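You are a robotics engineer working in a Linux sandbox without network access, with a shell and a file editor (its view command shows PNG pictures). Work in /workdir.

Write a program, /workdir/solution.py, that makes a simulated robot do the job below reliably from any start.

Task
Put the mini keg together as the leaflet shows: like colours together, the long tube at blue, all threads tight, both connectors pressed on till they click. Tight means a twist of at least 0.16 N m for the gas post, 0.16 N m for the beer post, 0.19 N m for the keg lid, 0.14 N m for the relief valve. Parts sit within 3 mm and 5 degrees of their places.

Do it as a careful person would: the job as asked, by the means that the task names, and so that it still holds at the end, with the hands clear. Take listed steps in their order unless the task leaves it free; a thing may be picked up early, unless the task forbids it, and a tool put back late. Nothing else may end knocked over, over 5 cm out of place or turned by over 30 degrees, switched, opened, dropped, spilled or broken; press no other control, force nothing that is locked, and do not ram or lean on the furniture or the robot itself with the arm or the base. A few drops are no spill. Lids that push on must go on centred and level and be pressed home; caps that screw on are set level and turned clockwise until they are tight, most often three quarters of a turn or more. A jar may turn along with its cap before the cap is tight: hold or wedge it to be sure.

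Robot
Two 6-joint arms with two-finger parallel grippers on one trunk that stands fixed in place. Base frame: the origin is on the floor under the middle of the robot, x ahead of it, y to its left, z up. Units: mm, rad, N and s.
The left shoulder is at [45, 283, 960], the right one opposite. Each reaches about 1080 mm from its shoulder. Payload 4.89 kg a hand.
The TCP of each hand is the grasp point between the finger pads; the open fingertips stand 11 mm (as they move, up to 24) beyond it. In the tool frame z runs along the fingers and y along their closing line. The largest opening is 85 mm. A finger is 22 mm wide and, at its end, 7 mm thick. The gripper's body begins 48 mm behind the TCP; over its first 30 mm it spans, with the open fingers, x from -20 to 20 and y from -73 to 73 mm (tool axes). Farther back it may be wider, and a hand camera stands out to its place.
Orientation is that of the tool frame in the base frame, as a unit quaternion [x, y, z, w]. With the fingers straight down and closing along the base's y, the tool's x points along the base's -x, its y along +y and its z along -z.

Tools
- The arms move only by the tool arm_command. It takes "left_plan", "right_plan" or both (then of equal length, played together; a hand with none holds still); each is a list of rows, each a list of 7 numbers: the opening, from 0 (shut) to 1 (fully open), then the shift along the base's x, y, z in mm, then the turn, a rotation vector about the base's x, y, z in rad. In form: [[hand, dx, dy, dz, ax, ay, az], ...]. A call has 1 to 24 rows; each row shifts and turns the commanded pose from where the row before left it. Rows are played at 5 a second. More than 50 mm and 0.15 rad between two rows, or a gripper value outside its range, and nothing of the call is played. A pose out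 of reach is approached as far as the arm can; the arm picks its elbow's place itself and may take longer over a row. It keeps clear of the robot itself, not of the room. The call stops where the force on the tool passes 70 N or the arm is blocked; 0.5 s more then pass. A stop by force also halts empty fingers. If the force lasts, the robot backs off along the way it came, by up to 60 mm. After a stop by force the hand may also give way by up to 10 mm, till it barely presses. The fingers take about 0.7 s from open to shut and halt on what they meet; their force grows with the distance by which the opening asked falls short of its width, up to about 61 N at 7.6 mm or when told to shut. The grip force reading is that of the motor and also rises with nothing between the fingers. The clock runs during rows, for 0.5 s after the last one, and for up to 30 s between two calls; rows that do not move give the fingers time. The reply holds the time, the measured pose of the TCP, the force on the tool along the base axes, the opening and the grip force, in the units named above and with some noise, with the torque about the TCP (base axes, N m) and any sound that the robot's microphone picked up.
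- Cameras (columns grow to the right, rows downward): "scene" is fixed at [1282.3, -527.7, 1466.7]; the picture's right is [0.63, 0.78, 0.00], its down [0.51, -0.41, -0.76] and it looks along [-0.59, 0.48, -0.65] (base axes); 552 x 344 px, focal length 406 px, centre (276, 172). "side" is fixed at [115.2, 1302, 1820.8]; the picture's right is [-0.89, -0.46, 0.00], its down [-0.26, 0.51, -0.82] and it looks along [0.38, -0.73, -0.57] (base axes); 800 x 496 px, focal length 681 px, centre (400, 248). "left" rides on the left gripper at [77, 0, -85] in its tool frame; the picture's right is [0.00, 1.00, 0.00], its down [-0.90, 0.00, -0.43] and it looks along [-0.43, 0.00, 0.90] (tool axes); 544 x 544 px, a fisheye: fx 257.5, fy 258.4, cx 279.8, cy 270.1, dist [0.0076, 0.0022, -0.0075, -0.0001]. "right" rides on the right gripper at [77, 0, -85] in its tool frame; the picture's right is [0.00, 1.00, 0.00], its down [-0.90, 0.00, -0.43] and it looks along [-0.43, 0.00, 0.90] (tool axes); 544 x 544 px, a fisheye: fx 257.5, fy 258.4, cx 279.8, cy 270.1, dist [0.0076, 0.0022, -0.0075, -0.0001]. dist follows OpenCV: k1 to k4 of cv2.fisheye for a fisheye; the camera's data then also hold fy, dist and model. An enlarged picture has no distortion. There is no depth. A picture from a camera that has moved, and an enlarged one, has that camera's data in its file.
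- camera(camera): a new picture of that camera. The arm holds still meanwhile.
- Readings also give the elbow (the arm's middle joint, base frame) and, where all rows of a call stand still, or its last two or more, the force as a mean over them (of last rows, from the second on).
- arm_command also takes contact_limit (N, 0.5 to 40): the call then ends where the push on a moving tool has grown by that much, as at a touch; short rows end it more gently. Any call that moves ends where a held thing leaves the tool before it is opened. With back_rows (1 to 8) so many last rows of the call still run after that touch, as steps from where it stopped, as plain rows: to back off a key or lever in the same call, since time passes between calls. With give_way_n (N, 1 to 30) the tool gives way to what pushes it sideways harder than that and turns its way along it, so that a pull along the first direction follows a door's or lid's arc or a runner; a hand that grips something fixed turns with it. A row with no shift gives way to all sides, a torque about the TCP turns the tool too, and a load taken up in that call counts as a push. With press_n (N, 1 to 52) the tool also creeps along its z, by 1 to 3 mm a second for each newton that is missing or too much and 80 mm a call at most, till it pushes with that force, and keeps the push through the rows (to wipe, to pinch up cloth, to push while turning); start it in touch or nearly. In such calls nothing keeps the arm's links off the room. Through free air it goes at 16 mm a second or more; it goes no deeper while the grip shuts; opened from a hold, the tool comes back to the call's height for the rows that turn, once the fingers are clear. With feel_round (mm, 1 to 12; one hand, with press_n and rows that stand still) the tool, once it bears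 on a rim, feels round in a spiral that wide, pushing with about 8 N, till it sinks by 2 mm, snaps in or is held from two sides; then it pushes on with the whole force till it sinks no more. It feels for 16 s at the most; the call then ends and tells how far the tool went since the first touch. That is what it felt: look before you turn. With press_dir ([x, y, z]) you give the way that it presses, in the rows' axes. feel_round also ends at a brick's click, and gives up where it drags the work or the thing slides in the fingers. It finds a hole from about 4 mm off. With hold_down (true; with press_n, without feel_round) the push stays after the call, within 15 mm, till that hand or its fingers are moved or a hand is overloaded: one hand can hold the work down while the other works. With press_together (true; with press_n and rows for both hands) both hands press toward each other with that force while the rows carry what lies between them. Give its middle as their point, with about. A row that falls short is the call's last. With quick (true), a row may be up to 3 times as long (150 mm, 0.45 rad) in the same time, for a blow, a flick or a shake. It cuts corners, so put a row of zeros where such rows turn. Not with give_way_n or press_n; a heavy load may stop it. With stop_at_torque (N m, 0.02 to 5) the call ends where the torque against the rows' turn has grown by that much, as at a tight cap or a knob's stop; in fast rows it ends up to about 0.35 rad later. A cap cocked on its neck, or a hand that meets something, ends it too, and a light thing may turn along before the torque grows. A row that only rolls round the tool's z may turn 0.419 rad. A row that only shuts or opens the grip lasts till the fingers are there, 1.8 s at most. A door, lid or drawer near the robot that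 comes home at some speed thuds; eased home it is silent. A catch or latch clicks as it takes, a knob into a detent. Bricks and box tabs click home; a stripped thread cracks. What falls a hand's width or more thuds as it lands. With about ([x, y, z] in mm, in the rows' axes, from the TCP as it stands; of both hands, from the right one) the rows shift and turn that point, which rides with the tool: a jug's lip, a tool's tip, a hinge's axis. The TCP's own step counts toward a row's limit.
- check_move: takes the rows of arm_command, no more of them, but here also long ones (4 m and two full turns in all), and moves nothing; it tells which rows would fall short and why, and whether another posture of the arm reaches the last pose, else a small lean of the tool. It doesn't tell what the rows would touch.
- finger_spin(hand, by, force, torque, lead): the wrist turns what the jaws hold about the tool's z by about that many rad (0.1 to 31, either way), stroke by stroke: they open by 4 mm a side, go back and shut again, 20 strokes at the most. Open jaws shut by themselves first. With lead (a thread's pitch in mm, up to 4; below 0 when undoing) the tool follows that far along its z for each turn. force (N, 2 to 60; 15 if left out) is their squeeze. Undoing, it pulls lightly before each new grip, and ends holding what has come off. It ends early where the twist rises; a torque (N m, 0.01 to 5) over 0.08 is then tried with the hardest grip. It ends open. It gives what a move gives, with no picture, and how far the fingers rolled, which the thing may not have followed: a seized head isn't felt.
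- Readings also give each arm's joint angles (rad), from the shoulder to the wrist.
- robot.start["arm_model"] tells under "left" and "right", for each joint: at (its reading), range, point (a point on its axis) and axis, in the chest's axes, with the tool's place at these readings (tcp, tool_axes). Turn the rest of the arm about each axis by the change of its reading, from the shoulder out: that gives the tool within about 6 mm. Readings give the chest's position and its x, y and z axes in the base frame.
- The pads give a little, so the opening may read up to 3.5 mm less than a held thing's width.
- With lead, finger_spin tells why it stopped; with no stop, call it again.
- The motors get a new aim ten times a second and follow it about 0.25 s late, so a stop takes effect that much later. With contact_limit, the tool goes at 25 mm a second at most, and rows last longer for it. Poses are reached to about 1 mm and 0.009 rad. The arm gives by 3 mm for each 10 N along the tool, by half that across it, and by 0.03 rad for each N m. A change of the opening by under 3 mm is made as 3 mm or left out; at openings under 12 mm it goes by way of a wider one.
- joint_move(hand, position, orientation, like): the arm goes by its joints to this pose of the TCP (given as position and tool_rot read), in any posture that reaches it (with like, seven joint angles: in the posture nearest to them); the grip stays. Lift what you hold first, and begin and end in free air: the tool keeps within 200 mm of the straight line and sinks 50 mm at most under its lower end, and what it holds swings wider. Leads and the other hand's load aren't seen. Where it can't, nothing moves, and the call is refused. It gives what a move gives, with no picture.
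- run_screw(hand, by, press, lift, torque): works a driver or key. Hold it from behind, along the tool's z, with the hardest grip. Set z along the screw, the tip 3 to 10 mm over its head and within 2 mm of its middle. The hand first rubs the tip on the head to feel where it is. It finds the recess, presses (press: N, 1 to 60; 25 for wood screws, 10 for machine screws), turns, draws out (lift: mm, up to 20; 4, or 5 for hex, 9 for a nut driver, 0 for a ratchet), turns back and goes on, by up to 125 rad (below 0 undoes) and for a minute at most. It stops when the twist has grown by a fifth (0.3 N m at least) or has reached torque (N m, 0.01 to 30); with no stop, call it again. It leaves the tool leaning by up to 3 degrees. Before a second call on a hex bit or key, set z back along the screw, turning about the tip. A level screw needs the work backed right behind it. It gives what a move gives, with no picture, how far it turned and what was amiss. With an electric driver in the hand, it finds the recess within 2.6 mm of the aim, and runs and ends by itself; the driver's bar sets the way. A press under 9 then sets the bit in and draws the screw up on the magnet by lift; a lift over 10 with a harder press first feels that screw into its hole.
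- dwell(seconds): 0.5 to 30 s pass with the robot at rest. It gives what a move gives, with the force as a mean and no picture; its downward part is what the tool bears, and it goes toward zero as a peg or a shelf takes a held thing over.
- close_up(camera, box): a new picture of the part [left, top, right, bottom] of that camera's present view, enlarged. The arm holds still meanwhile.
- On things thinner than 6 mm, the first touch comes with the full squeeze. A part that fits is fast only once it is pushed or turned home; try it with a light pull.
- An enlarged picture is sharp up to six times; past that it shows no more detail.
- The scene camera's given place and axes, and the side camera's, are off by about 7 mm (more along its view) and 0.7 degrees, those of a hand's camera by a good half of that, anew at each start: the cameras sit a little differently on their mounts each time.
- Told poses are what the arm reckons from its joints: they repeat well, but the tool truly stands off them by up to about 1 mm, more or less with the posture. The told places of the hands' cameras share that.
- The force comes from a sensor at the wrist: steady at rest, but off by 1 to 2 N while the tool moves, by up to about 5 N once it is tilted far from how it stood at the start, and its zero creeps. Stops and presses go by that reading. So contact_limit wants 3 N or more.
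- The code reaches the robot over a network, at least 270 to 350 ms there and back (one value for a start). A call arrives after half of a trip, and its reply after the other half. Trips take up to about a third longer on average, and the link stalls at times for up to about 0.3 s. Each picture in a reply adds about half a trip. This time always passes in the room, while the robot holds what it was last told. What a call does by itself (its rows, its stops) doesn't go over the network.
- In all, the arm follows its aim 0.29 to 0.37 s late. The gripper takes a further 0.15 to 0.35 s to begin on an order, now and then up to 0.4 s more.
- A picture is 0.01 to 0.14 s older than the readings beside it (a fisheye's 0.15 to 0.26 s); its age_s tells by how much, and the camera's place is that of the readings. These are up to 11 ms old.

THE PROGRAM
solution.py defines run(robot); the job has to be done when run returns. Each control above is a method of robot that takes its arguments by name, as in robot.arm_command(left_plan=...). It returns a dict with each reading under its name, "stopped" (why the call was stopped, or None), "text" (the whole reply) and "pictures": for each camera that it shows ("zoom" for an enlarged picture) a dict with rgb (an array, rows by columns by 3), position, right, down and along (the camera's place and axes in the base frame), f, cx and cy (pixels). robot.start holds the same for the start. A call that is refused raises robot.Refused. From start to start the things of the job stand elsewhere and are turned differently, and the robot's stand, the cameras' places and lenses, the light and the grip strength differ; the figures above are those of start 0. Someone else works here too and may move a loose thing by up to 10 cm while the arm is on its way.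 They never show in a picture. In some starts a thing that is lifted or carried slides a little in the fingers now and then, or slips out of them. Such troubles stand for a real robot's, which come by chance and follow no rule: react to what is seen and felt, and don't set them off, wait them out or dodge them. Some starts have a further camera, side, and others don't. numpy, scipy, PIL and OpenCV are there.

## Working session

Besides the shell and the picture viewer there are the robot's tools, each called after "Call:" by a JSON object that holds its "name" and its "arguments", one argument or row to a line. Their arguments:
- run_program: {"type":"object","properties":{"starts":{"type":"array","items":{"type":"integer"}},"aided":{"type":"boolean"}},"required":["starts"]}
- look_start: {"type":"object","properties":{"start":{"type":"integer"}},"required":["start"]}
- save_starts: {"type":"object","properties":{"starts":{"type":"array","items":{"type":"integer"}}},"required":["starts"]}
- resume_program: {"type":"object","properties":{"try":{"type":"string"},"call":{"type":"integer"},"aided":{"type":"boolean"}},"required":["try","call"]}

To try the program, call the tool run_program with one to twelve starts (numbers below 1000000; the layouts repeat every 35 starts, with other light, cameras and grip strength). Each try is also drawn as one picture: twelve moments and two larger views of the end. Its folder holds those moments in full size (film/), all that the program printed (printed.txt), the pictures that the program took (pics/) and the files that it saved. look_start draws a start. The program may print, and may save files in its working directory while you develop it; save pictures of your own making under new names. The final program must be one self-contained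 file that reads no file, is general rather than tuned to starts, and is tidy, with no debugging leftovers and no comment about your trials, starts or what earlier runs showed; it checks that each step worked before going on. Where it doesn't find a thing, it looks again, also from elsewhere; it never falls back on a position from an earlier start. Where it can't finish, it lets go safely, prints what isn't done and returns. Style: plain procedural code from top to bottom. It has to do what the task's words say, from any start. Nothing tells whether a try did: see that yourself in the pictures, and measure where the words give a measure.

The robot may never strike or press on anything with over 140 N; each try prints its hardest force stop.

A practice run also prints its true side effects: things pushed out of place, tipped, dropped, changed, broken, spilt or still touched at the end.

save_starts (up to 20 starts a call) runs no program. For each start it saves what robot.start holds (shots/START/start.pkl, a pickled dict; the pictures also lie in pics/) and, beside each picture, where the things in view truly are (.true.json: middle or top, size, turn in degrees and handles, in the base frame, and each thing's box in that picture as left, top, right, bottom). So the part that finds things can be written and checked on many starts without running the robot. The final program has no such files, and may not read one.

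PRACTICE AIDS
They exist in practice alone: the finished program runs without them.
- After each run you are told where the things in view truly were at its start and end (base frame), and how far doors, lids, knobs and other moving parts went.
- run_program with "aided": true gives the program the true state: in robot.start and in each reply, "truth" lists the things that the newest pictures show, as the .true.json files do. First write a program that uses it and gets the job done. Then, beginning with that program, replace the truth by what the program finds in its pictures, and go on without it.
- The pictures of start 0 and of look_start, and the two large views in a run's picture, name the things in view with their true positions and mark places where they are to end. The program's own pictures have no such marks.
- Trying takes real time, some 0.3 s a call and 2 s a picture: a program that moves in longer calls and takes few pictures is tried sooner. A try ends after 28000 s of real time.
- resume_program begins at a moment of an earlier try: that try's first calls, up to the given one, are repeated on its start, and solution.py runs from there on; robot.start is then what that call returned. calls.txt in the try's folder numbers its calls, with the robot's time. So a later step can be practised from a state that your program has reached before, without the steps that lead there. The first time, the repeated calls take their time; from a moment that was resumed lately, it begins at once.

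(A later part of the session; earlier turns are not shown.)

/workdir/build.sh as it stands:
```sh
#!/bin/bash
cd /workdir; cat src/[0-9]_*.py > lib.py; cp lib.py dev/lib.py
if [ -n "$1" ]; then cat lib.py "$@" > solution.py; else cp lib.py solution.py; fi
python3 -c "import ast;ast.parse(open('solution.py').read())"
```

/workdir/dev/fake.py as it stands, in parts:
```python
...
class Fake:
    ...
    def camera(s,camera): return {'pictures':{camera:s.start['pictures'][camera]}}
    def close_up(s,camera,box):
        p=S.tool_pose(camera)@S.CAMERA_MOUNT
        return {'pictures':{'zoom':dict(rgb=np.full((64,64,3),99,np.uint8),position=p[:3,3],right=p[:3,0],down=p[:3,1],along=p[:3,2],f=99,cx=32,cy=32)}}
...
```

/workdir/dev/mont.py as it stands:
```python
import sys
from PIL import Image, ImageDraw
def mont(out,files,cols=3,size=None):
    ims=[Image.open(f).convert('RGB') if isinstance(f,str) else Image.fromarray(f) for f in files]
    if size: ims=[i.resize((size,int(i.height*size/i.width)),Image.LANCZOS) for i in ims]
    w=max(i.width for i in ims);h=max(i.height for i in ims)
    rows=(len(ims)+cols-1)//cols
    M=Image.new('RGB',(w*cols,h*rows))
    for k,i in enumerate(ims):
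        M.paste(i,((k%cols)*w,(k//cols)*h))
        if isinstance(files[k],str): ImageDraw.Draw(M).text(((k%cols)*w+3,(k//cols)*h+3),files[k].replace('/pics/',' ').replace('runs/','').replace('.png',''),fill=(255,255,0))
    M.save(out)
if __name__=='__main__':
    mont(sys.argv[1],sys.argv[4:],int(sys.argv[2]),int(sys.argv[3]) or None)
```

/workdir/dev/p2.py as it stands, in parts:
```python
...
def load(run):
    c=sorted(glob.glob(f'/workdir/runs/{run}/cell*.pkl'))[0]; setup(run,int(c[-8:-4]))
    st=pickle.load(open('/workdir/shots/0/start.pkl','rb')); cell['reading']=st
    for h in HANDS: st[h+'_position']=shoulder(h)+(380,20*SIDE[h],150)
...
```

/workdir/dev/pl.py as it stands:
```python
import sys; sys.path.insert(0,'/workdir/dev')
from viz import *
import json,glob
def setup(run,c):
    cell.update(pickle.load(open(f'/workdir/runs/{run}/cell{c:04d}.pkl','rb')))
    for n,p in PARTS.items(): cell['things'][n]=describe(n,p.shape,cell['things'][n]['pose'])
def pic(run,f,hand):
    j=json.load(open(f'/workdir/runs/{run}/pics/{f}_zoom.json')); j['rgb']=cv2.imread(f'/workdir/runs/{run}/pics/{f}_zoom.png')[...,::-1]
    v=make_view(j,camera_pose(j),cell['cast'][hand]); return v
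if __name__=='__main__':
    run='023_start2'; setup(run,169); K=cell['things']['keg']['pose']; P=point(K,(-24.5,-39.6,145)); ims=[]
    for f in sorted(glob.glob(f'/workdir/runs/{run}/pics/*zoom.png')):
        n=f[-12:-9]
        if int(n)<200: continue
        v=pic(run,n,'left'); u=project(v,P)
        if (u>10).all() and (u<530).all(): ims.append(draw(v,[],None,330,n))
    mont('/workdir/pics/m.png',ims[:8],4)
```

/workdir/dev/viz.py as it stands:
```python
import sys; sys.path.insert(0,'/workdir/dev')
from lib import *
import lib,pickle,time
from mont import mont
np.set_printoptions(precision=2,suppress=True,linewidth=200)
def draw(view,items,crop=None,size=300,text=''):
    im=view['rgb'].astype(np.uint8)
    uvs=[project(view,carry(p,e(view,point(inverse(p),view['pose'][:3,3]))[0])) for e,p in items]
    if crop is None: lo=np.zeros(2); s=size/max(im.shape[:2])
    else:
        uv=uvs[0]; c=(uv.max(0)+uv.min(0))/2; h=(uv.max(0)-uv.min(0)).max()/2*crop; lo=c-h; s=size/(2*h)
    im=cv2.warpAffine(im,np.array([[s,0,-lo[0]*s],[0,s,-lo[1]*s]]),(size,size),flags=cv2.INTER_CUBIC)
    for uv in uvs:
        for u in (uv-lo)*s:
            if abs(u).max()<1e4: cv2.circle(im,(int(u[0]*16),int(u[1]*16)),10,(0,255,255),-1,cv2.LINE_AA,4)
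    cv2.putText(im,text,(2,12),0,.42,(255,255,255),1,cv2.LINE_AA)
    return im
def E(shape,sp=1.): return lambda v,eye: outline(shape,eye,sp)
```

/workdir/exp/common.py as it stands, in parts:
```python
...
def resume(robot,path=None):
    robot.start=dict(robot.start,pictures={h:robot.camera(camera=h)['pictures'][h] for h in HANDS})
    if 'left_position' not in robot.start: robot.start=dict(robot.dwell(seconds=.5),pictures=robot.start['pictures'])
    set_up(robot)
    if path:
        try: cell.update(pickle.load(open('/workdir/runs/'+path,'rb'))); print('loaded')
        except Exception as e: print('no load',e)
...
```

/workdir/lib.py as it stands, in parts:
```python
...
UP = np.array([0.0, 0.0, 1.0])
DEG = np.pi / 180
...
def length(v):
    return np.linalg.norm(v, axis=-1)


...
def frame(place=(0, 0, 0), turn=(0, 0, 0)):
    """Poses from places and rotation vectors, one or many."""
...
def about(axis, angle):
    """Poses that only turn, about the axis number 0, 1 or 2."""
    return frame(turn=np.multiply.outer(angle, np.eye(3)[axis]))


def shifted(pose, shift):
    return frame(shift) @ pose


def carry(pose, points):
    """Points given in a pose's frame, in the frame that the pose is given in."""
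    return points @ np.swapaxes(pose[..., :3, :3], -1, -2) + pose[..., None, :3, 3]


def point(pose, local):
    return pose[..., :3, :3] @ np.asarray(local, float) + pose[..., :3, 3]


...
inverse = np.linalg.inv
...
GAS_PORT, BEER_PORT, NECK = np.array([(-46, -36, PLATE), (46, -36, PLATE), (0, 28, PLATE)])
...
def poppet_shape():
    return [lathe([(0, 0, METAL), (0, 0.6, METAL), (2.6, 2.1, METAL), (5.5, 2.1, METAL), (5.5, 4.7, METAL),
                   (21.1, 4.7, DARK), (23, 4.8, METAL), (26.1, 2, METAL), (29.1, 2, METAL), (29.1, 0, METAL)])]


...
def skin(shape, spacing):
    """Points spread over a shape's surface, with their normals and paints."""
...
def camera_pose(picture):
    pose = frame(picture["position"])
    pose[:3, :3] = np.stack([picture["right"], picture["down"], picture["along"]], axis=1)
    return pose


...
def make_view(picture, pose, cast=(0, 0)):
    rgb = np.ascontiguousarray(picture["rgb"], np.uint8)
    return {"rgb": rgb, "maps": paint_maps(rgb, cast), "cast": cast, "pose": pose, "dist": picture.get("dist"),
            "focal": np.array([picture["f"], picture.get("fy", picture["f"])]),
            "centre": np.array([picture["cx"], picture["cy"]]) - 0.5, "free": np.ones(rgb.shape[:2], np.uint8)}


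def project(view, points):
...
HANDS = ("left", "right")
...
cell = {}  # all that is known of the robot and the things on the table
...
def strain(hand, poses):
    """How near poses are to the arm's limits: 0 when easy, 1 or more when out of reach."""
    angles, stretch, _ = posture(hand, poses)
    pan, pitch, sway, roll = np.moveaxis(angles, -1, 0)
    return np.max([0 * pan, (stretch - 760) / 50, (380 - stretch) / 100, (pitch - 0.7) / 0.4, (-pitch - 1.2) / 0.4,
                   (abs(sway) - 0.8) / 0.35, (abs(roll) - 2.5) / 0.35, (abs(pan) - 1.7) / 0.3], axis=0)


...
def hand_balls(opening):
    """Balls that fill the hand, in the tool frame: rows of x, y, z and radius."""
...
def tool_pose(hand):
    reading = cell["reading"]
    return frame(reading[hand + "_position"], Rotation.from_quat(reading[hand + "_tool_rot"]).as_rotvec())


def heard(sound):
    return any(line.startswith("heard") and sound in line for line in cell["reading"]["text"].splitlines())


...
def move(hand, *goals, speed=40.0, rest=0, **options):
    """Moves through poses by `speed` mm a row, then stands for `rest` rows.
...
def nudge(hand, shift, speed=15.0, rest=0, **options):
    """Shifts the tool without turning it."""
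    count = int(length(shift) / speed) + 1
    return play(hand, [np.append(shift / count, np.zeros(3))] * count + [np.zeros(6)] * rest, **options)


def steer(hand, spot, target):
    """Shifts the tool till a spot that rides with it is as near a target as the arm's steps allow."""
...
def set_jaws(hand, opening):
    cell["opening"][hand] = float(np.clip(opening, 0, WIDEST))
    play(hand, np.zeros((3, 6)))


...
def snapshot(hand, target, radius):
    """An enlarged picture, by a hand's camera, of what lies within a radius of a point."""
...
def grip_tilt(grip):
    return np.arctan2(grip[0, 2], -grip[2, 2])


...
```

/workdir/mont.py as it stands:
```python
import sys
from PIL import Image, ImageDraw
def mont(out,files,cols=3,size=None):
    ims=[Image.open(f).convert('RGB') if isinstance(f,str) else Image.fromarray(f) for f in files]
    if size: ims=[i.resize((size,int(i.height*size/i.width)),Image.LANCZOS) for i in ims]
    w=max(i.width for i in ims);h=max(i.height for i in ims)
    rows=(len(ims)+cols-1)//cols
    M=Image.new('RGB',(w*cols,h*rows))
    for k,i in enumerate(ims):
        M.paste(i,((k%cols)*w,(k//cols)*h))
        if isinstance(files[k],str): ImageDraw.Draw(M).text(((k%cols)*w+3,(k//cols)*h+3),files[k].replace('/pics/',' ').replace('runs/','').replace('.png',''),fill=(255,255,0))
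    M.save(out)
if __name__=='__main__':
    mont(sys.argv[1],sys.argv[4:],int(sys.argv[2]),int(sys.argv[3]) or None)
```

View /workdir/pics/m.png

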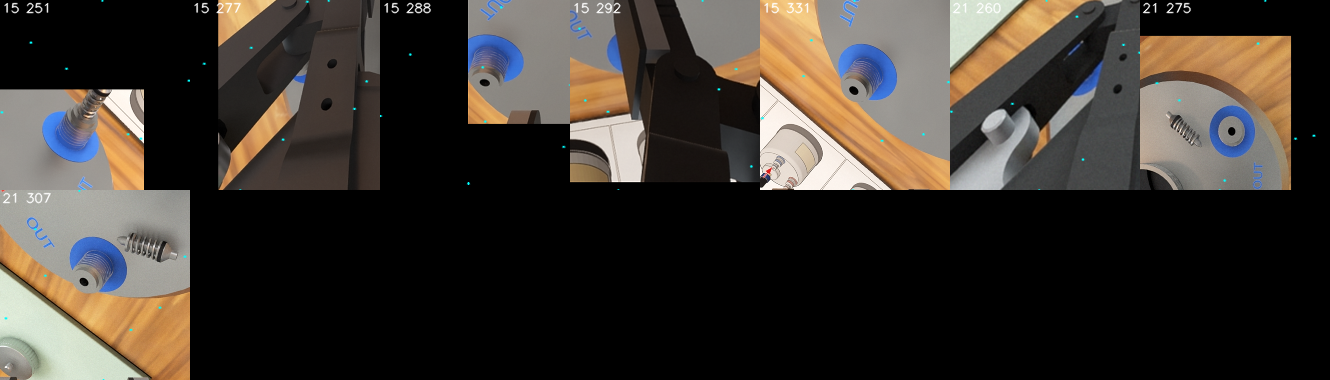

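```bash
cd /workdir && sed -n '270,286p' runs/024_start15/calls.log | cut -c1-190 | grep -v -E "close|camer"; echo; sed -n '253,269p' runs/024_start21/calls.log | cut -c1-190 | grep -v -E "close|camer"; cat > dev/bp2.py <<'E'
from pl import *
for d in sorted(glob.glob('/workdir/runs/02[34]_start*')):
    last=None
    for f in sorted(glob.glob(d+'/keep*.pkl')):
        v=pickle.load(open(f,'rb'))
        if v['tag']=='grip gas post': g=v
        if v['tag']=='seat': last=v
        if v['tag']=='on gas post':
            K=last['fit']; T=last['tool']; T=shifted(T,point(K,GAS_PORT+6.5*UP)-(T@g['fit'])[:3,3])
            c=carry(inverse(T)@K,BEER_PORT+11.5*UP+skin(poppet_shape(),1.5)[0]); w=last['opening']
            gaps=[(length(c[:,None]-b[:,:3])-b[:,3]).min().round(1).item() for b in (hand_balls(w),hand_balls(w+10))]
            if min(gaps)<22: print(d[14:],round(grip_tilt(g['fit'])/DEG),w,point(inverse(T)@K,BEER_PORT+41*UP).round(),gaps)
            break
E
cd dev; python3 bp2.py
```

```text
270 578.5 arm_c l x4 o18.4 [ 53.2 -27.8 0. ] [-0. -0. -0.] -> p[739.0 65.0 970.1] f[0.49 1.82 2.01] t[-0.07 -0.05 0.08] w27.1 j0.96
272 580.9 arm_c l x4 o18.4 [ 37.1 -22.2 -0. ] [-0. -0. -0.] -> p[775.5 42.8 970.1] f[0.39 2.0 2.19] t[-0.04 -0.06 0.07] w27.1 j0.99
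274 583.3 arm_c l x3 o18.4 [-18.3 11.5 -0.1] [0. 0. 0.] -> p[757.8 53.9 970.1] f[0.3 0.9 2.5] t[0.12 -0.07 0.0] w27.1 j0.98
275 585.5 arm_c {contact_limit: 5} l x6 o18.4 [ 0. 0. -18.] [0. 0. 0.] -> p[757.9 53.8 952.2] f[0.45 1.77 2.01] t[-0.01 -0.03 0.01] w27.1 j0.98
278 588.3 arm_c l x2 o18.4 [-0. 1.4 -4.2] [0. 0. 0.] -> p[758.1 55.9 947.8] f[0.2 1.8 1.9] t[-0.01 -0.06 0.06] w27.1 j0.98
279 589.6 arm_c l x2 o18.4 [-0.2 -0.7 0.2] [0. 0. 0.] -> p[757.5 54.4 947.5] f[0.6 2.0 2.3] t[-0.01 -0.03 0.03] w27.1 j0.98
280 591.0 arm_c l x2 o18.4 [0.4 0.8 0.5] [0. 0. 0.] -> p[758.1 55.8 948.7] f[0.4 2.0 1.9] t[-0.05 -0.03 0.04] w27.1 j0.98
281 596.7 arm_c {contact_limit: 4} l x24 o18.4 [ 0. 0. -28.6] [0. 0. 0.] -> p[758.1 55.3 919.6] f[0.6 1.3 2.0] t[0.05 -0.04 0.01] w27.1 j0.98
282 599.5 arm_c {contact_limit: 4} l x11 o18.4 [ 0. 0. -13.1] [0. 0. 0.] -> p[757.6 55.1 909.9] f[-1.2 0.4 3.0] t[-0.02 0.03 0.04] w27.1 j0.98 heard: thud thud | stopped in row 10 (left hand
283 601.5 arm_c l x3 o37.4 [0. 0. 0.] [0. 0. 0.] -> p[758.3 55.5 909.9] f[-0.36 1.27 2.24] t[-0.03 -0.03 0.03] w37.7 j0.98 heard: thud
284 603.5 arm_c l x5 o37.4 [16.9 27.3 31.5] [-0. 0. 0.] -> p[775.3 83.3 941.6] f[0.0 1.5 2.1] t[-0.02 -0.06 0.03] w37.7 j0.94
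285 605.6 arm_c l x6 o37.4 [ 3. 39.2 13.8] [0.06 0.29 0.41] -> p[777.9 122.6 955.9] f[0.48 1.58 1.86] t[-0.02 -0.03 0.01] w37.7 j1.36

253 555.3 arm_c l x6 o18.4 [ 47.9 -42.8 4.4] [ 0.07 -0.03 -0.03] -> p[788.7 32.8 962.8] f[1.4 -3.97 1.68] t[0.14 0.27 0.41] w27.3 j-2.53
255 557.8 arm_c l x4 o18.4 [ 18.5 -39.7 -1. ] [-0. 0. 0.] -> p[806.9 -7.0 961.7] f[1.62 -4.07 1.86] t[0.12 0.43 0.49] w27.3 j-2.50
257 560.3 arm_c l x3 o18.4 [-9. 19.9 0.3] [-0. 0. 0.] -> p[798.0 13.2 961.4] f[1.2 -4.0 1.4] t[0.13 0.31 0.47] w27.3 j-2.51
258 562.5 arm_c {contact_limit: 5} l x6 o18.4 [ 0. 0. -18.] [0. 0. 0.] -> p[798.3 13.3 943.5] f[1.45 -3.12 1.91] t[0.05 0.41 0.4] w27.3 j-2.51
261 565.3 arm_c l x2 o18.4 [ 1. -1.4 -3.4] [0. 0. 0.] -> p[798.9 11.0 940.5] f[0.3 -3.6 1.5] t[0.12 0.27 0.4] w27.3 j-2.51
262 566.7 arm_c l x2 o18.4 [ 0.4 0.9 -0.4] [0. 0. 0.] -> p[799.8 12.3 940.2] f[0.6 -3.5 1.8] t[0.09 0.33 0.4] w27.3 j-2.51
263 572.6 arm_c {contact_limit: 4} l x24 o18.4 [ 0. 0. -28.8] [0. 0. 0.] -> p[799.9 12.7 911.0] f[1.6 -4.5 2.0] t[0.17 0.43 0.6] w27.3 j-2.51
264 574.6 arm_c {contact_limit: 4} l x7 o18.4 [ 0. 0. -8.4] [0. 0. 0.] -> p[799.9 12.8 909.9] f[1.3 -4.6 2.7] t[0.21 0.32 0.58] w27.3 j-2.51 stopped in row 5 (left hand): the force on the to
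265 582.4 arm_c {press_n: 5 press_dir: [0 0 -1] feel_round: 2.5} l x2 o18.4 [0. 0. 0.] [0. 0. 0.] -> p[797.9 11.2 902.9] f[0.38 -4.57 6.4] t[0.17 0.31 0.51] w25.6 j-2.52 the left tool went s
266 584.4 arm_c l x3 o37.4 [0. 0. 0.] [0. 0. 0.] -> p[797.9 11.2 902.9] f[1.11 -4.24 2.59] t[0.13 0.39 0.48] w37.2 j-2.52
267 586.5 arm_c l x5 o37.4 [-21. -9.7 38.6] [ 0. 0. -0.] -> p[777.0 1.7 941.0] f[1.2 -3.8 0.8] t[0.21 0.19 0.44] w37.2 j-2.50
268 588.6 arm_c l x5 o37.4 [-38.1 -18.6 13.4] [ 0.19 0.33 -0.07] -> p[738.7 -16.9 955.1] f[0.43 -2.86 0.84] t[0.16 0.23 0.25] w37.2 j-2.51
023_start0 55 25.2 [-29. -31. -61.] [6.2, 6.4]
023_start3 62 25.2 [  0. -80. -27.] [25.4, 21.7]
023_start9 54 25.2 [-33.  -5. -65.] [11.5, 11.5]
024_start15 45 27.1 [-25. -65. -40.] [11.6, 8.8]
024_start21 61 27.3 [ -1. -75. -38.] [15.7, 12.3]
```

```bash
cd /workdir && sed -i 's/if min(gaps)<22:/if min(gaps)<32 or "023_start11" in d:/' dev/bp2.py && (cd dev; python3 bp2.py); sed -n '278,283p' runs/024_start15/calls.txt | cut -c1-150; cat > exp/r1.py <<'E'

def main(robot):
    resume(robot,'024_start15/cell0248.pkl')
    cell['aim']={h:tool_pose(h) for h in HANDS}; cell['opening']['left']=18.4
    P=point(cell['things']['keg']['pose'],BEER_PORT+35*UP)
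    cams={}
    for c in ('scene','side'):
        try: p=robot.camera(camera=c)['pictures'][c]; cams[c]=project(make_view(p,camera_pose(p)),P)
        except Exception as e: print(e)
    for step in (12,6,4,3,3,3,3,3):
        nudge('left',-step*UP,speed=1.2,contact_limit=4)
        print(tool_pose('left')[:3,3],cell['reading']['left_wrist_force'],heard('thud'),cell['reading']['stopped'])
        for c,u in cams.items(): r=robot.close_up(camera=c,box=[int(x) for x in (*(u-(46,29)),*(u+(46,29)))])
        snapshot('left',P,50)
        t=r['truth']; t=t.get('things') if isinstance(t,dict) else t
        print([(x['name'],x['centre'],x['tilt']) for x in t if not isinstance(x,str) and ('poppet' in x['name'] or 'keg' in x['name'])])
E
./build.sh exp/common.py exp/r1.py
```

```text
023_start0 55 25.2 [-29. -31. -61.] [6.2, 6.4]
023_start11 45 27.3 [ -8.  83. -22.] [29.7, 25.4]
023_start3 62 25.2 [  0. -80. -27.] [25.4, 21.7]
023_start9 54 25.2 [-33.  -5. -65.] [11.5, 11.5]
024_start13 61 27.2 [  3.  83. -23.] [28.6, 24.2]
024_start15 45 27.1 [-25. -65. -40.] [11.6, 8.8]
024_start18 44 25.1 [-46.  -2. -58.] [25.4, 25.4]
024_start21 61 27.3 [ -1. -75. -38.] [15.7, 12.3]
278 588.3 s arm_command
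279 589.6 s arm_command
280 591.0 s arm_command
281 596.7 s arm_command
282 599.5 s arm_command
283 601.5 s arm_command
```

Call:
{"name": "resume_program", "arguments": {
  "try": "024_start15",
  "call": 280,
  "aided": true
}}

```text
start 15: the program ran to its end; ended at 622 s after 36 calls; force stops 0; side effects: wj gas post is still touched; picture: runs/025_start15/film.png
truly, at the start (base frame, mm): mini keg middle [813.0, 70.0, 817.0], turned 14.0 degrees; short dip tube middle [924.0, 412.0, 770.0], turned -47.0 degrees; poppet middle [826.0, 338.0, 754.0], turned 134.0 degrees; long dip tube middle [940.0, -337.0, 819.0], turned -98.0 degrees; poppet middle [942.0, -290.0, 754.0], turned 36.0 degrees; gas post middle [752.0, 304.0, 762.0], turned 39.0 degrees; gas connector middle [828.0, 463.0, 755.0], turned 27.0 degrees; beer post middle [725.0, -173.0, 753.0], turned 112.0 degrees; beer connector middle [793.0, -382.0, 752.0], turned -88.0 degrees; keg lid middle [907.0, 317.0, 764.0], turned 20.0 degrees; relief valve middle [761.0, -285.0, 762.0], turned 165.0 degrees; beer fitting board middle [857.0, -285.0, 762.0], turned -98.0 degrees
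truly, at the end (base frame, mm): mini keg middle [783.0, 85.0, 817.0], turned 14.0 degrees; gas post middle [747.0, 39.0, 910.0], turned 96.0 degrees; gas connector middle [828.0, 463.0, 755.0], turned 27.0 degrees; beer post middle [725.0, -173.0, 753.0], turned 112.0 degrees; beer connector middle [793.0, -382.0, 752.0], turned -88.0 degrees; keg lid middle [907.0, 317.0, 764.0], turned 20.0 degrees; relief valve middle [761.0, -285.0, 762.0], turned 165.0 degrees; kitchen scale tare button middle [415.0, -664.0, 839.0], slid to -0.0 (shut 0.0, open 2.0); gas fitting board middle [846.0, 375.0, 753.0], turned -74.0 degrees; mini keg leaflet middle [1142.0, 7.0, 873.0], turned -92.0 degrees; beer fitting board middle [857.0, -285.0, 762.0], turned -98.0 degrees; kitchen scale middle [470.0, -750.0, 829.0], turned 180.0 degrees
truly, parts that move: pizza box left back ear turns from 90 (shut) to 0 (open) degrees: 0 at the start, 0 to 0 on the way, 0 at the end; pizza box left side turns from 90 (shut) to 0 (open) degrees: 0 at the start, 0 to 0 on the way, 0 at the end; pizza box left lid wing turns from 90 (shut) to 0 (open) degrees: 0 at the start, 0 to 0 on the way, 0 at the end; kitchen scale tare button slides from 0 (shut) to 2 (open) mm: -0 at the start, -0 to -0 on the way, -0 at the end
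```

```bash
cd /workdir && cat runs/025_start15/log.txt | cut -c1-220; ls runs/025_start15/pics/*.png | xargs -n1 basename | tr '\n' ' '; rm -f pics/m.png; python3 mont.py pics/m.png 6 230 $(ls runs/025_start15/pics/*zoom.png | tail -24)
```

```text
loaded
[757.9  55.4 936.7] [0.8, 1.8, 2.0] False None
[('mini keg', [783.0, 85.0, 817.0], 0), ('poppet', [748.0, 38.0, 906.0], 0), ('poppet', [838.0, 61.0, 906.0], 0), ('keg lid', [907.0, 317.0, 764.0], 0), ('mini keg leaflet', [1142.0, 7.0, 873.0], 0)]
[758.2  55.5 930.9] [0.0, 1.7, 2.3] False None
[('mini keg', [783.0, 85.0, 817.0], 0), ('poppet', [748.0, 38.0, 906.0], 0), ('poppet', [838.0, 61.0, 906.0], 0), ('keg lid', [907.0, 317.0, 764.0], 0), ('mini keg leaflet', [1142.0, 7.0, 873.0], 0)]
[758.1  55.4 926.4] [0.1, 1.4, 2.4] False None
[('mini keg', [783.0, 85.0, 817.0], 0), ('poppet', [748.0, 38.0, 906.0], 0), ('poppet', [838.0, 61.0, 906.0], 0), ('keg lid', [907.0, 317.0, 764.0], 0), ('mini keg leaflet', [1142.0, 7.0, 873.0], 0)]
[758.2  55.2 923.8] [0.3, 1.8, 2.1] False None
[('mini keg', [783.0, 85.0, 817.0], 0), ('poppet', [748.0, 38.0, 906.0], 0), ('poppet', [838.0, 61.0, 906.0], 0), ('keg lid', [907.0, 317.0, 764.0], 0), ('mini keg leaflet', [1142.0, 7.0, 873.0], 0)]
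[758.1  55.3 920.6] [0.6, 1.8, 2.1] False None
[('mini keg', [783.0, 85.0, 817.0], 0), ('poppet', [748.0, 38.0, 906.0], 0), ('poppet', [838.0, 61.0, 906.0], 0), ('keg lid', [907.0, 317.0, 764.0], 0), ('mini keg leaflet', [1142.0, 7.0, 873.0], 0)]
[758.1  55.  917. ] [0.4, 2.0, 2.2] False None
[('mini keg', [783.0, 85.0, 817.0], 0), ('poppet', [748.0, 38.0, 906.0], 0), ('poppet', [838.0, 61.0, 906.0], 0), ('keg lid', [907.0, 317.0, 764.0], 0), ('mini keg leaflet', [1142.0, 7.0, 873.0], 0)]
[758.   55.8 914.2] [0.1, 1.6, 2.0] False None
[('mini keg', [783.0, 85.0, 817.0], 0), ('poppet', [748.0, 38.0, 906.0], 1), ('poppet', [838.0, 61.0, 906.0], 0), ('keg lid', [907.0, 317.0, 764.0], 0), ('mini keg leaflet', [1142.0, 7.0, 873.0], 0)]
[757.8  55.6 911.3] [0.4, 2.0, 2.3] False None
[('mini keg', [783.0, 85.0, 817.0], 0), ('poppet', [747.0, 39.0, 906.0], 1), ('poppet', [905.0, 74.0, 745.0], 90), ('keg lid', [907.0, 317.0, 764.0], 0), ('mini keg leaflet', [1142.0, 7.0, 873.0], 0)]
325_left.png 326_right.png 327_scene.png 328_side.png 330_zoom.png 331_zoom.png 332_zoom.png 334_zoom.png 335_zoom.png 336_zoom.png 338_zoom.png 339_zoom.png 340_zoom.png 342_zoom.png 343_zoom.png 344_zoom.png 346_zoom.png 347_zoom.png 348_zoom.png 350_zoom.png 351_zoom.png 352_zoom.png 354_zoom.png 355_zoom.png 356_zoom.png 358_zoom.png 359_zoom.png 360_zoom.png 
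```

View /workdir/pics/m.png

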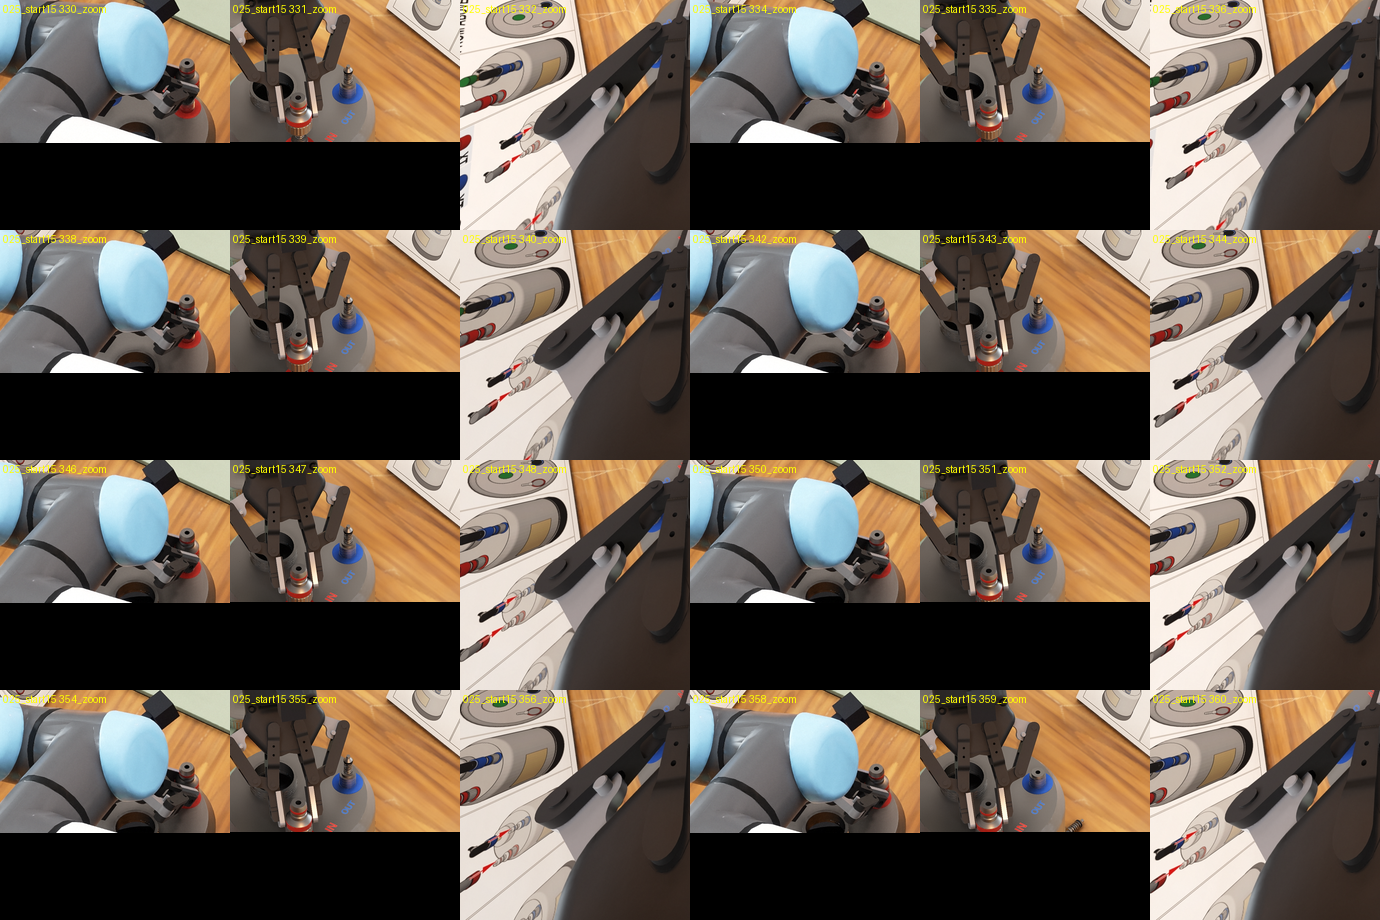

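```bash
cd /workdir; cat > exp/r2.py <<'E'

def main(robot):
    resume(robot,'024_start15/cell0248.pkl')
    cell['aim']={h:tool_pose(h) for h in HANDS}; cell['opening']['left']=18.4
    K=cell['things']['keg']['pose']; P=point(K,BEER_PORT+41*UP); G=np.array([747.3,38.6,0])
    def rep(s):
        t=robot.camera(camera='side')['truth']; t=t.get('things') if isinstance(t,dict) else t
        L=[(x['centre'],x['tilt']) for x in t if not isinstance(x,str) and (x['name'] in('poppet','gas post'))]
        print(s,tool_pose('left')[2,3],cell['reading']['left_wrist_force'],bool(cell['reading']['stopped']),point(inverse(tool_pose('left')),P).round(),L)
    def yaw(a): move('left',frame(G,a*DEG*UP)@frame(-G)@T,speed=3,rest=1)
    T=tool_pose('left'); yaw(15); yaw(30); rep('away')
    for step in (24,6,3,2,2,2,2):
        nudge('left',-step*UP,speed=1.2,contact_limit=4); rep('down')
    nudge('left',(919-tool_pose('left')[2,3])*UP,speed=1.2,contact_limit=6); rep('up'); T=shifted(T,(tool_pose('left')[2,3]-T[2,3])*UP)
    for a in (20,10,0,-3,-6,-9,-12,-15,-18): yaw(a); rep(a)
E
./build.sh exp/common.py exp/r2.py
```

```text
(no output)
```

Call:
{"name": "resume_program", "arguments": {
  "try": "024_start15",
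  "call": 280,
  "aided": true
}}

```text
start 15: the program ran to its end; ended at 636 s after 39 calls; force stops 0; side effects: wj gas post is still touched; picture: runs/026_start15/film.png
truly, at the start (base frame, mm): mini keg middle [813.0, 70.0, 817.0], turned 14.0 degrees; short dip tube middle [924.0, 412.0, 770.0], turned -47.0 degrees; poppet middle [826.0, 338.0, 754.0], turned 134.0 degrees; long dip tube middle [940.0, -337.0, 819.0], turned -98.0 degrees; poppet middle [942.0, -290.0, 754.0], turned 36.0 degrees; gas post middle [752.0, 304.0, 762.0], turned 39.0 degrees; gas connector middle [828.0, 463.0, 755.0], turned 27.0 degrees; beer post middle [725.0, -173.0, 753.0], turned 112.0 degrees; beer connector middle [793.0, -382.0, 752.0], turned -88.0 degrees; keg lid middle [907.0, 317.0, 764.0], turned 20.0 degrees; relief valve middle [761.0, -285.0, 762.0], turned 165.0 degrees; beer fitting board middle [857.0, -285.0, 762.0], turned -98.0 degrees
truly, at the end (base frame, mm): mini keg middle [783.0, 85.0, 817.0], turned 14.0 degrees; poppet middle [838.0, 61.0, 906.0], turned -170.0 degrees; gas post middle [748.0, 39.0, 917.0], turned 78.0 degrees; gas connector middle [828.0, 463.0, 755.0], turned 27.0 degrees; beer post middle [725.0, -173.0, 753.0], turned 112.0 degrees; beer connector middle [793.0, -382.0, 752.0], turned -88.0 degrees; keg lid middle [907.0, 317.0, 764.0], turned 20.0 degrees; relief valve middle [761.0, -285.0, 762.0], turned 165.0 degrees; kitchen scale tare button middle [415.0, -664.0, 839.0], slid to -0.0 (shut 0.0, open 2.0); gas fitting board middle [846.0, 375.0, 753.0], turned -74.0 degrees; mini keg leaflet middle [1142.0, 7.0, 873.0], turned -92.0 degrees; beer fitting board middle [857.0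, -285.0, 762.0], turned -98.0 degrees; kitchen scale middle [470.0, -750.0, 829.0], turned 180.0 degrees
truly, parts that move: kitchen scale tare button slides from 0 (shut) to 2 (open) mm: -0 at the start, -0 to -0 on the way, -0 at the end
```

```bash
cd /workdir && cat runs/026_start15/log.txt | sed 's/\.0\b//g; s/,//g' | cut -c1-200
```

```text
loaded
away 949 [0.7 1.2 0.9] False [-23. -89.  17.] [([748 38 906] 0) ([838 61 906] 0) ([747 40 947] 0)]
down 926.5 [0.7 1.3 1.3] False [ -7. -89.   1.] [([748 38 906] 0) ([838 61 906] 0) ([748 40 924] 0)]
down 919.8 [0.5 1.1 1.3] False [ -2. -88.  -3.] [([748 38 906] 0) ([838 61 906] 0) ([747 40 918] 0)]
down 917.5 [0.2 1 3.8] False [ -1. -89.  -5.] [([748 38 906] 0) ([838 61 906] 0) ([747 40 915] 0)]
down 917.6 [0.4 0.9 2.5] True [ -1. -89.  -5.] [([748 38 906] 0) ([838 61 906] 0) ([748 40 915] 0)]
down 917.6 [0.5 1.1 2.1] True [ -1. -89.  -5.] [([748 38 906] 0) ([838 61 906] 0) ([747 40 915] 0)]
down 917.6 [0.5 1.1 2.1] True [ -1. -89.  -5.] [([748 38 906] 0) ([838 61 906] 0) ([747 40 915] 0)]
down 917.6 [0.3 1 2.1] True [ -1. -89.  -5.] [([748 38 906] 0) ([838 61 906] 0) ([747 40 915] 0)]
up 918.6 [0.2 1.1 1.1] False [ -1. -89.  -4.] [([748 38 906] 0) ([838 61 906] 0) ([747 40 916] 0)]
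20 919.2 [0.4 1.6 0.9] False [-13. -84. -15.] [([748 38 906] 0) ([838 61 906] 0) ([747 40 917] 0)]
10 918.4 [0.3 1.8 1.6] False [-22. -75. -24.] [([748 38 906] 0) ([838 61 906] 0) ([748 40 916] 0)]
0 918.8 [0.1 2 1.6] False [-32. -64. -33.] [([748 38 906] 0) ([838 61 906] 0) ([748 39 917] 0)]
-3 917.6 [0.1 2 2] False [-32. -62. -37.] [([748 38 906] 0) ([838 61 906] 0) ([748 40 916] 0)]
-6 919.7 [0 1.7 1.5] False [-36. -57. -37.] [([748 38 906] 0) ([838 61 906] 0) ([749 40 918] 0)]
-9 918.1 [0.4 2.3 2.1] False [-38. -53. -41.] [([748 38 906] 0) ([838 61 906] 0) ([748 39 916] 0)]
-12 918.4 [0.3 2.3 2] False [-39. -50. -42.] [([748 38 906] 0) ([838 61 906] 0) ([748 39 916] 0)]
-15 918.7 [0.4 2.1 1.8] False [-41. -45. -43.] [([748 38 906] 0) ([838 61 906] 0) ([748 39 917] 0)]
-18 919 [-0.1 1.8 2.2] False [-43. -41. -45.] [([748 38 906] 0) ([838 61 906] 0) ([748 39 917] 0)]
```

```bash
cd /workdir && python3 - <<'E'
s=open('exp/r2.py').read(); s=s[:s.index("    T=tool_pose('left'); yaw")]
s+='''    T=tool_pose('left'); spot=point(inverse(T),G+926*UP); yaw(15); yaw(30); steer('left',spot,G+926*UP); rep('away')
    nudge('left',-28*UP,speed=1.2,contact_limit=4); steer('left',spot,G+898*UP)
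    for step in (6,2,2,2,2):
        nudge('left',-step*UP,speed=1.2,contact_limit=4); rep('down')
    set_jaws('left',38); nudge('left',90*UP,speed=10); set_jaws('left',27)
    R=about(2,-60*DEG)@frame(-T[:3,3])@T; goal=frame(P)@R@frame((25,65,40))
    move('left',shifted(goal,90*UP),shifted(goal,12*UP),speed=15,rest=2); rep('over')
    for step in (4,4,2,2,2,2,3,3,3,3,3):
        nudge('left',-step*UP,speed=1.2,contact_limit=4); rep('probe')
'''
open('exp/r2.py','w').write(s)
E
./build.sh exp/common.py exp/r2.py
```

```text
(no output)
```

Call:
{"name": "resume_program", "arguments": {
  "try": "024_start15",
  "call": 280,
  "aided": true
}}

```text
start 15: the program ran to its end; ended at 649 s after 44 calls; force stops 0; side effects: none; picture: runs/027_start15/film.png
truly, at the start (base frame, mm): mini keg middle [813.0, 70.0, 817.0], turned 14.0 degrees; short dip tube middle [924.0, 412.0, 770.0], turned -47.0 degrees; poppet middle [826.0, 338.0, 754.0], turned 134.0 degrees; long dip tube middle [940.0, -337.0, 819.0], turned -98.0 degrees; poppet middle [942.0, -290.0, 754.0], turned 36.0 degrees; gas post middle [752.0, 304.0, 762.0], turned 39.0 degrees; gas connector middle [828.0, 463.0, 755.0], turned 27.0 degrees; beer post middle [725.0, -173.0, 753.0], turned 112.0 degrees; beer connector middle [793.0, -382.0, 752.0], turned -88.0 degrees; keg lid middle [907.0, 317.0, 764.0], turned 20.0 degrees; relief valve middle [761.0, -285.0, 762.0], turned 165.0 degrees; beer fitting board middle [857.0, -285.0, 762.0], turned -98.0 degrees
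truly, at the end (base frame, mm): mini keg middle [783.0, 85.0, 817.0], turned 14.0 degrees; poppet middle [838.0, 61.0, 906.0], turned -170.0 degrees; gas post middle [745.0, 46.0, 911.0], turned 127.0 degrees; gas connector middle [828.0, 463.0, 755.0], turned 27.0 degrees; beer post middle [725.0, -173.0, 753.0], turned 112.0 degrees; beer connector middle [793.0, -382.0, 752.0], turned -88.0 degrees; keg lid middle [907.0, 317.0, 764.0], turned 20.0 degrees; relief valve middle [761.0, -285.0, 762.0], turned 165.0 degrees; kitchen scale tare button middle [415.0, -664.0, 839.0], slid to -0.0 (shut 0.0, open 2.0); gas fitting board middle [846.0, 375.0, 753.0], turned -74.0 degrees; mini keg leaflet middle [1142.0, 7.0, 873.0], turned -92.0 degrees; kitchen scale middle [470.0, -750.0, 829.0], turned 180.0 degrees
truly, parts that move: kitchen scale tare button slides from 0 (shut) to 2 (open) mm: -0 at the start, -0 to -0 on the way, -0 at the end
```

```bash
cd /workdir && cat runs/027_start15/log.txt | sed 's/\.0\b//g; s/,//g' | cut -c1-200
```

```text
loaded
away 948.4 [0.7 0.9 1.1] False [-23. -89.  17.] [([748 38 906] 0) ([838 61 906] 0) ([747 40 946] 0)]
down 917.6 [0.4 1 1.6] True [ -1. -89.  -5.] [([748 38 906] 0) ([838 61 906] 0) ([747 40 915] 0)]
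down 917.6 [0.6 1.1 1.7] True [ -1. -89.  -5.] [([748 38 906] 0) ([838 61 906] 0) ([747 40 915] 0)]
down 917.6 [0.4 1.2 2.1] True [ -1. -89.  -5.] [([748 38 906] 0) ([838 61 906] 0) ([747 40 915] 0)]
down 917.6 [0.5 0.8 2] True [ -1. -89.  -5.] [([748 38 906] 0) ([838 61 906] 0) ([747 40 915] 0)]
down 917.6 [0.5 1.1 2.1] True [ -1. -89.  -5.] [([748 38 906] 0) ([838 61 906] 0) ([747 40 915] 0)]
over 1002.8 [-0.1 1.9 2.1] False [-67. -73.  52.] [([746 44 907] 29) ([838 61 906] 0) ([745 46 911] 21)]
probe 998.7 [-0.1 1.6 1.8] False [-64. -73.  49.] [([746 44 907] 29) ([838 61 906] 0) ([745 46 911] 21)]
probe 994 [0.1 1.9 2.7] False [-62. -73.  45.] [([746 44 907] 29) ([838 61 906] 0) ([745 46 911] 21)]
probe 992.8 [-0.2 1.8 2.6] False [-61. -72.  44.] [([746 44 907] 29) ([838 61 906] 0) ([745 46 911] 21)]
probe 990.5 [0.2 1.8 2.5] False [-60. -72.  42.] [([746 44 907] 29) ([838 61 906] 0) ([745 46 911] 21)]
probe 988.1 [0 1.6 2.7] False [-59. -72.  40.] [([746 44 907] 29) ([838 61 906] 0) ([745 46 911] 21)]
probe 986.7 [0.2 1.6 2.4] False [-58. -72.  38.] [([746 44 907] 29) ([838 61 906] 0) ([745 46 911] 21)]
probe 983.1 [0.1 1.1 2.4] False [-56. -72.  35.] [([746 44 907] 29) ([838 61 906] 0) ([745 46 911] 21)]
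probe 979.8 [-0.1 1.4 2.4] False [-55. -72.  32.] [([746 44 907] 29) ([838 61 906] 0) ([745 46 911] 21)]
probe 977.8 [0 1.5 2.1] False [-53. -72.  31.] [([746 44 907] 29) ([838 61 906] 0) ([745 46 911] 21)]
probe 974.1 [0.1 1.6 2.7] False [-51. -72.  28.] [([746 44 907] 29) ([838 61 906] 0) ([745 46 911] 21)]
probe 971.8 [0.1 1.3 2.4] False [-50. -72.  26.] [([746 44 907] 29) ([838 61 906] 0) ([745 46 911] 21)]
```

```bash
cd /workdir && grep -A3 "o27" runs/027_start15/calls.log | head -4 | cut -c1-300; python3 - <<'E'
s=open('exp/r2.py').read()
s=s.replace("steer('left',spot,G+898*UP)","steer('left',spot,G+(0,-1.3,898))")
s=s.replace("    R=about(2,-60*DEG)@frame(-T[:3,3])@T; goal=frame(P)@R@frame((25,65,40))\n","""    gs=frame(P)@about(2,np.arange(-180,180,10)*DEG)@frame(-T[:3,3])@T@frame((25,65,40))
    far=length((carry(gs,hand_balls(27)[:-5,:3])-G)[...,:2]).min(axis=1); st=np.maximum(strain('left',gs),strain('left',shifted(gs,90*UP)))
    print(far.round(),st); goal=gs[np.argmin(st+(far<45)*9)]
""")
open('exp/r2.py','w').write(s)
E
./build.sh exp/common.py exp/r2.py
```

```text
20 621.7 arm_c l x3 o27.0 [0. 0. 0.] [0. 0. 0.] -> p[747.7 58.9 1007.1] f[0.54 1.32 1.21] t[-0.11 0.07 -0.09] w26.9 j1.65
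21 624.7 arm_c l x23 o27.0 [ 44.8 68.2 -85.2] [ 0.15 0.17 -1.56] -> p[774.1 102.1 1002.8] f[-0.1 1.9 2.1] t[-0.14 -0.1 0.11] w26.9 j0.68 left hand out of reach approached as far as the arm can: row 10 (row 10: joint 3 at its end (1 is at the shoulder); short by 6.0 mm and 0.122 rad)
22 camer {camera: side}
23 627.0 arm_c {contact_limit: 4} l x4 o27.0 [ 0. 0. -4.] [0. 0. 0.] -> p[774.7 102.1 998.7] f[-0.1 1.6 1.8] t[-0.12 -0.08 0.08] w26.9 j0.68
```

Call:
{"name": "resume_program", "arguments": {
  "try": "024_start15",
  "call": 280,
  "aided": true
}}

```text
start 15: the program ran to its end; ended at 661 s after 49 calls; force stops 0; side effects: none; picture: runs/028_start15/film.png
truly, at the start (base frame, mm): mini keg middle [813.0, 70.0, 817.0], turned 14.0 degrees; short dip tube middle [924.0, 412.0, 770.0], turned -47.0 degrees; poppet middle [826.0, 338.0, 754.0], turned 134.0 degrees; long dip tube middle [940.0, -337.0, 819.0], turned -98.0 degrees; poppet middle [942.0, -290.0, 754.0], turned 36.0 degrees; gas post middle [752.0, 304.0, 762.0], turned 39.0 degrees; gas connector middle [828.0, 463.0, 755.0], turned 27.0 degrees; beer post middle [725.0, -173.0, 753.0], turned 112.0 degrees; beer connector middle [793.0, -382.0, 752.0], turned -88.0 degrees; keg lid middle [907.0, 317.0, 764.0], turned 20.0 degrees; relief valve middle [761.0, -285.0, 762.0], turned 165.0 degrees; beer fitting board middle [857.0, -285.0, 762.0], turned -98.0 degrees
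truly, at the end (base frame, mm): mini keg middle [783.0, 85.0, 817.0], turned 14.0 degrees; poppet middle [837.0, 61.0, 906.0], turned -170.0 degrees; gas post middle [747.0, 39.0, 908.0], turned 126.0 degrees; gas connector middle [828.0, 463.0, 755.0], turned 27.0 degrees; beer post middle [725.0, -173.0, 753.0], turned 112.0 degrees; beer connector middle [793.0, -382.0, 752.0], turned -88.0 degrees; keg lid middle [907.0, 317.0, 764.0], turned 20.0 degrees; relief valve middle [761.0, -285.0, 762.0], turned 165.0 degrees; mini keg leaflet middle [1142.0, 7.0, 873.0], turned -92.0 degrees; beer fitting board middle [857.0, -285.0, 762.0], turned -98.0 degrees; kitchen scale tare button middle [415.0, -664.0, 839.0], slid to -0.0 (shut 0.0, open 2.0); gas fitting board middle [846.0, 375.0, 753.0], turned -74.0 degrees; kitchen scale middle [470.0, -750.0, 829.0], turned 180.0 degrees
truly, parts that move: kitchen scale tare button slides from 0 (shut) to 2 (open) mm: -0 at the start, -0 to -0 on the way, -0 at the end
```

```bash
cd /workdir && cat runs/028_start15/log.txt | grep -E "^[a-z]" | sed 's/\.0\b//g; s/,//g' | cut -c1-200
```

```text
loaded
away 949.7 [0.6 1.5 0.6] False [-24. -88.  18.] [([748 38 906] 0) ([838 61 906] 0) ([748 40 948] 0)]
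down 914.9 [0.6 1.2 1.2] False [  0. -88.  -8.] [([748 38 906] 0) ([838 61 906] 0) ([748 39 913] 0)]
down 912.9 [0.3 1.3 0.9] False [  1. -88.  -9.] [([748 38 906] 0) ([838 61 906] 0) ([748 39 911] 0)]
down 910 [0.5 1.1 0.9] True [  3. -89. -11.] [([748 38 906] 0) ([837 61 906] 0) ([747 39 908] 0)]
down 910 [0.8 1.1 1.9] True [  3. -89. -11.] [([748 38 906] 0) ([837 61 906] 0) ([747 39 908] 0)]
down 910 [0.9 1 2] True [  3. -89. -11.] [([748 38 906] 0) ([837 61 906] 0) ([747 39 908] 0)]
over 921.6 [0.1 -2.2 -2] False [-34. -65. -32.] [([748 38 906] 0) ([837 61 906] 0) ([747 39 908] 0)]
probe 918.6 [0.1 -1.8 -1.8] False [-32. -65. -34.] [([748 38 906] 0) ([837 61 906] 0) ([747 39 908] 0)]
probe 914.2 [0.4 -2.1 -1.9] False [-29. -65. -37.] [([748 38 906] 0) ([837 61 906] 0) ([747 39 908] 0)]
probe 912.3 [-0.1 -2.3 -1.8] False [-27. -65. -39.] [([748 38 906] 0) ([837 61 906] 0) ([747 39 908] 0)]
probe 910.3 [0.1 -2.4 -1.9] False [-26. -65. -40.] [([748 38 906] 0) ([837 61 906] 0) ([747 39 908] 0)]
probe 908.3 [-0.3 -2.3 -2] False [-24. -65. -42.] [([748 38 906] 0) ([837 61 906] 0) ([747 39 908] 0)]
probe 906.1 [-0.1 -2.1 -2] False [-23. -65. -43.] [([748 38 906] 0) ([837 61 906] 0) ([747 39 908] 0)]
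probe 902.7 [0 -1.9 -2] False [-21. -65. -46.] [([748 38 906] 0) ([837 61 906] 0) ([747 39 908] 0)]
probe 899.8 [0 -2.4 -2] False [-19. -65. -48.] [([748 38 906] 0) ([837 61 906] 0) ([747 39 908] 0)]
probe 896.7 [0 -2.2 -2] False [-16. -65. -50.] [([748 38 906] 0) ([837 61 906] 0) ([747 39 908] 0)]
probe 893.8 [0.3 -1.9 -2.4] False [-14. -65. -52.] [([748 38 906] 0) ([837 61 906] 0) ([747 39 908] 0)]
probe 891.2 [0.1 -1.9 -2.7] False [-12. -65. -54.] [([748 38 906] 0) ([837 61 906] 0) ([747 39 908] 0)]
```

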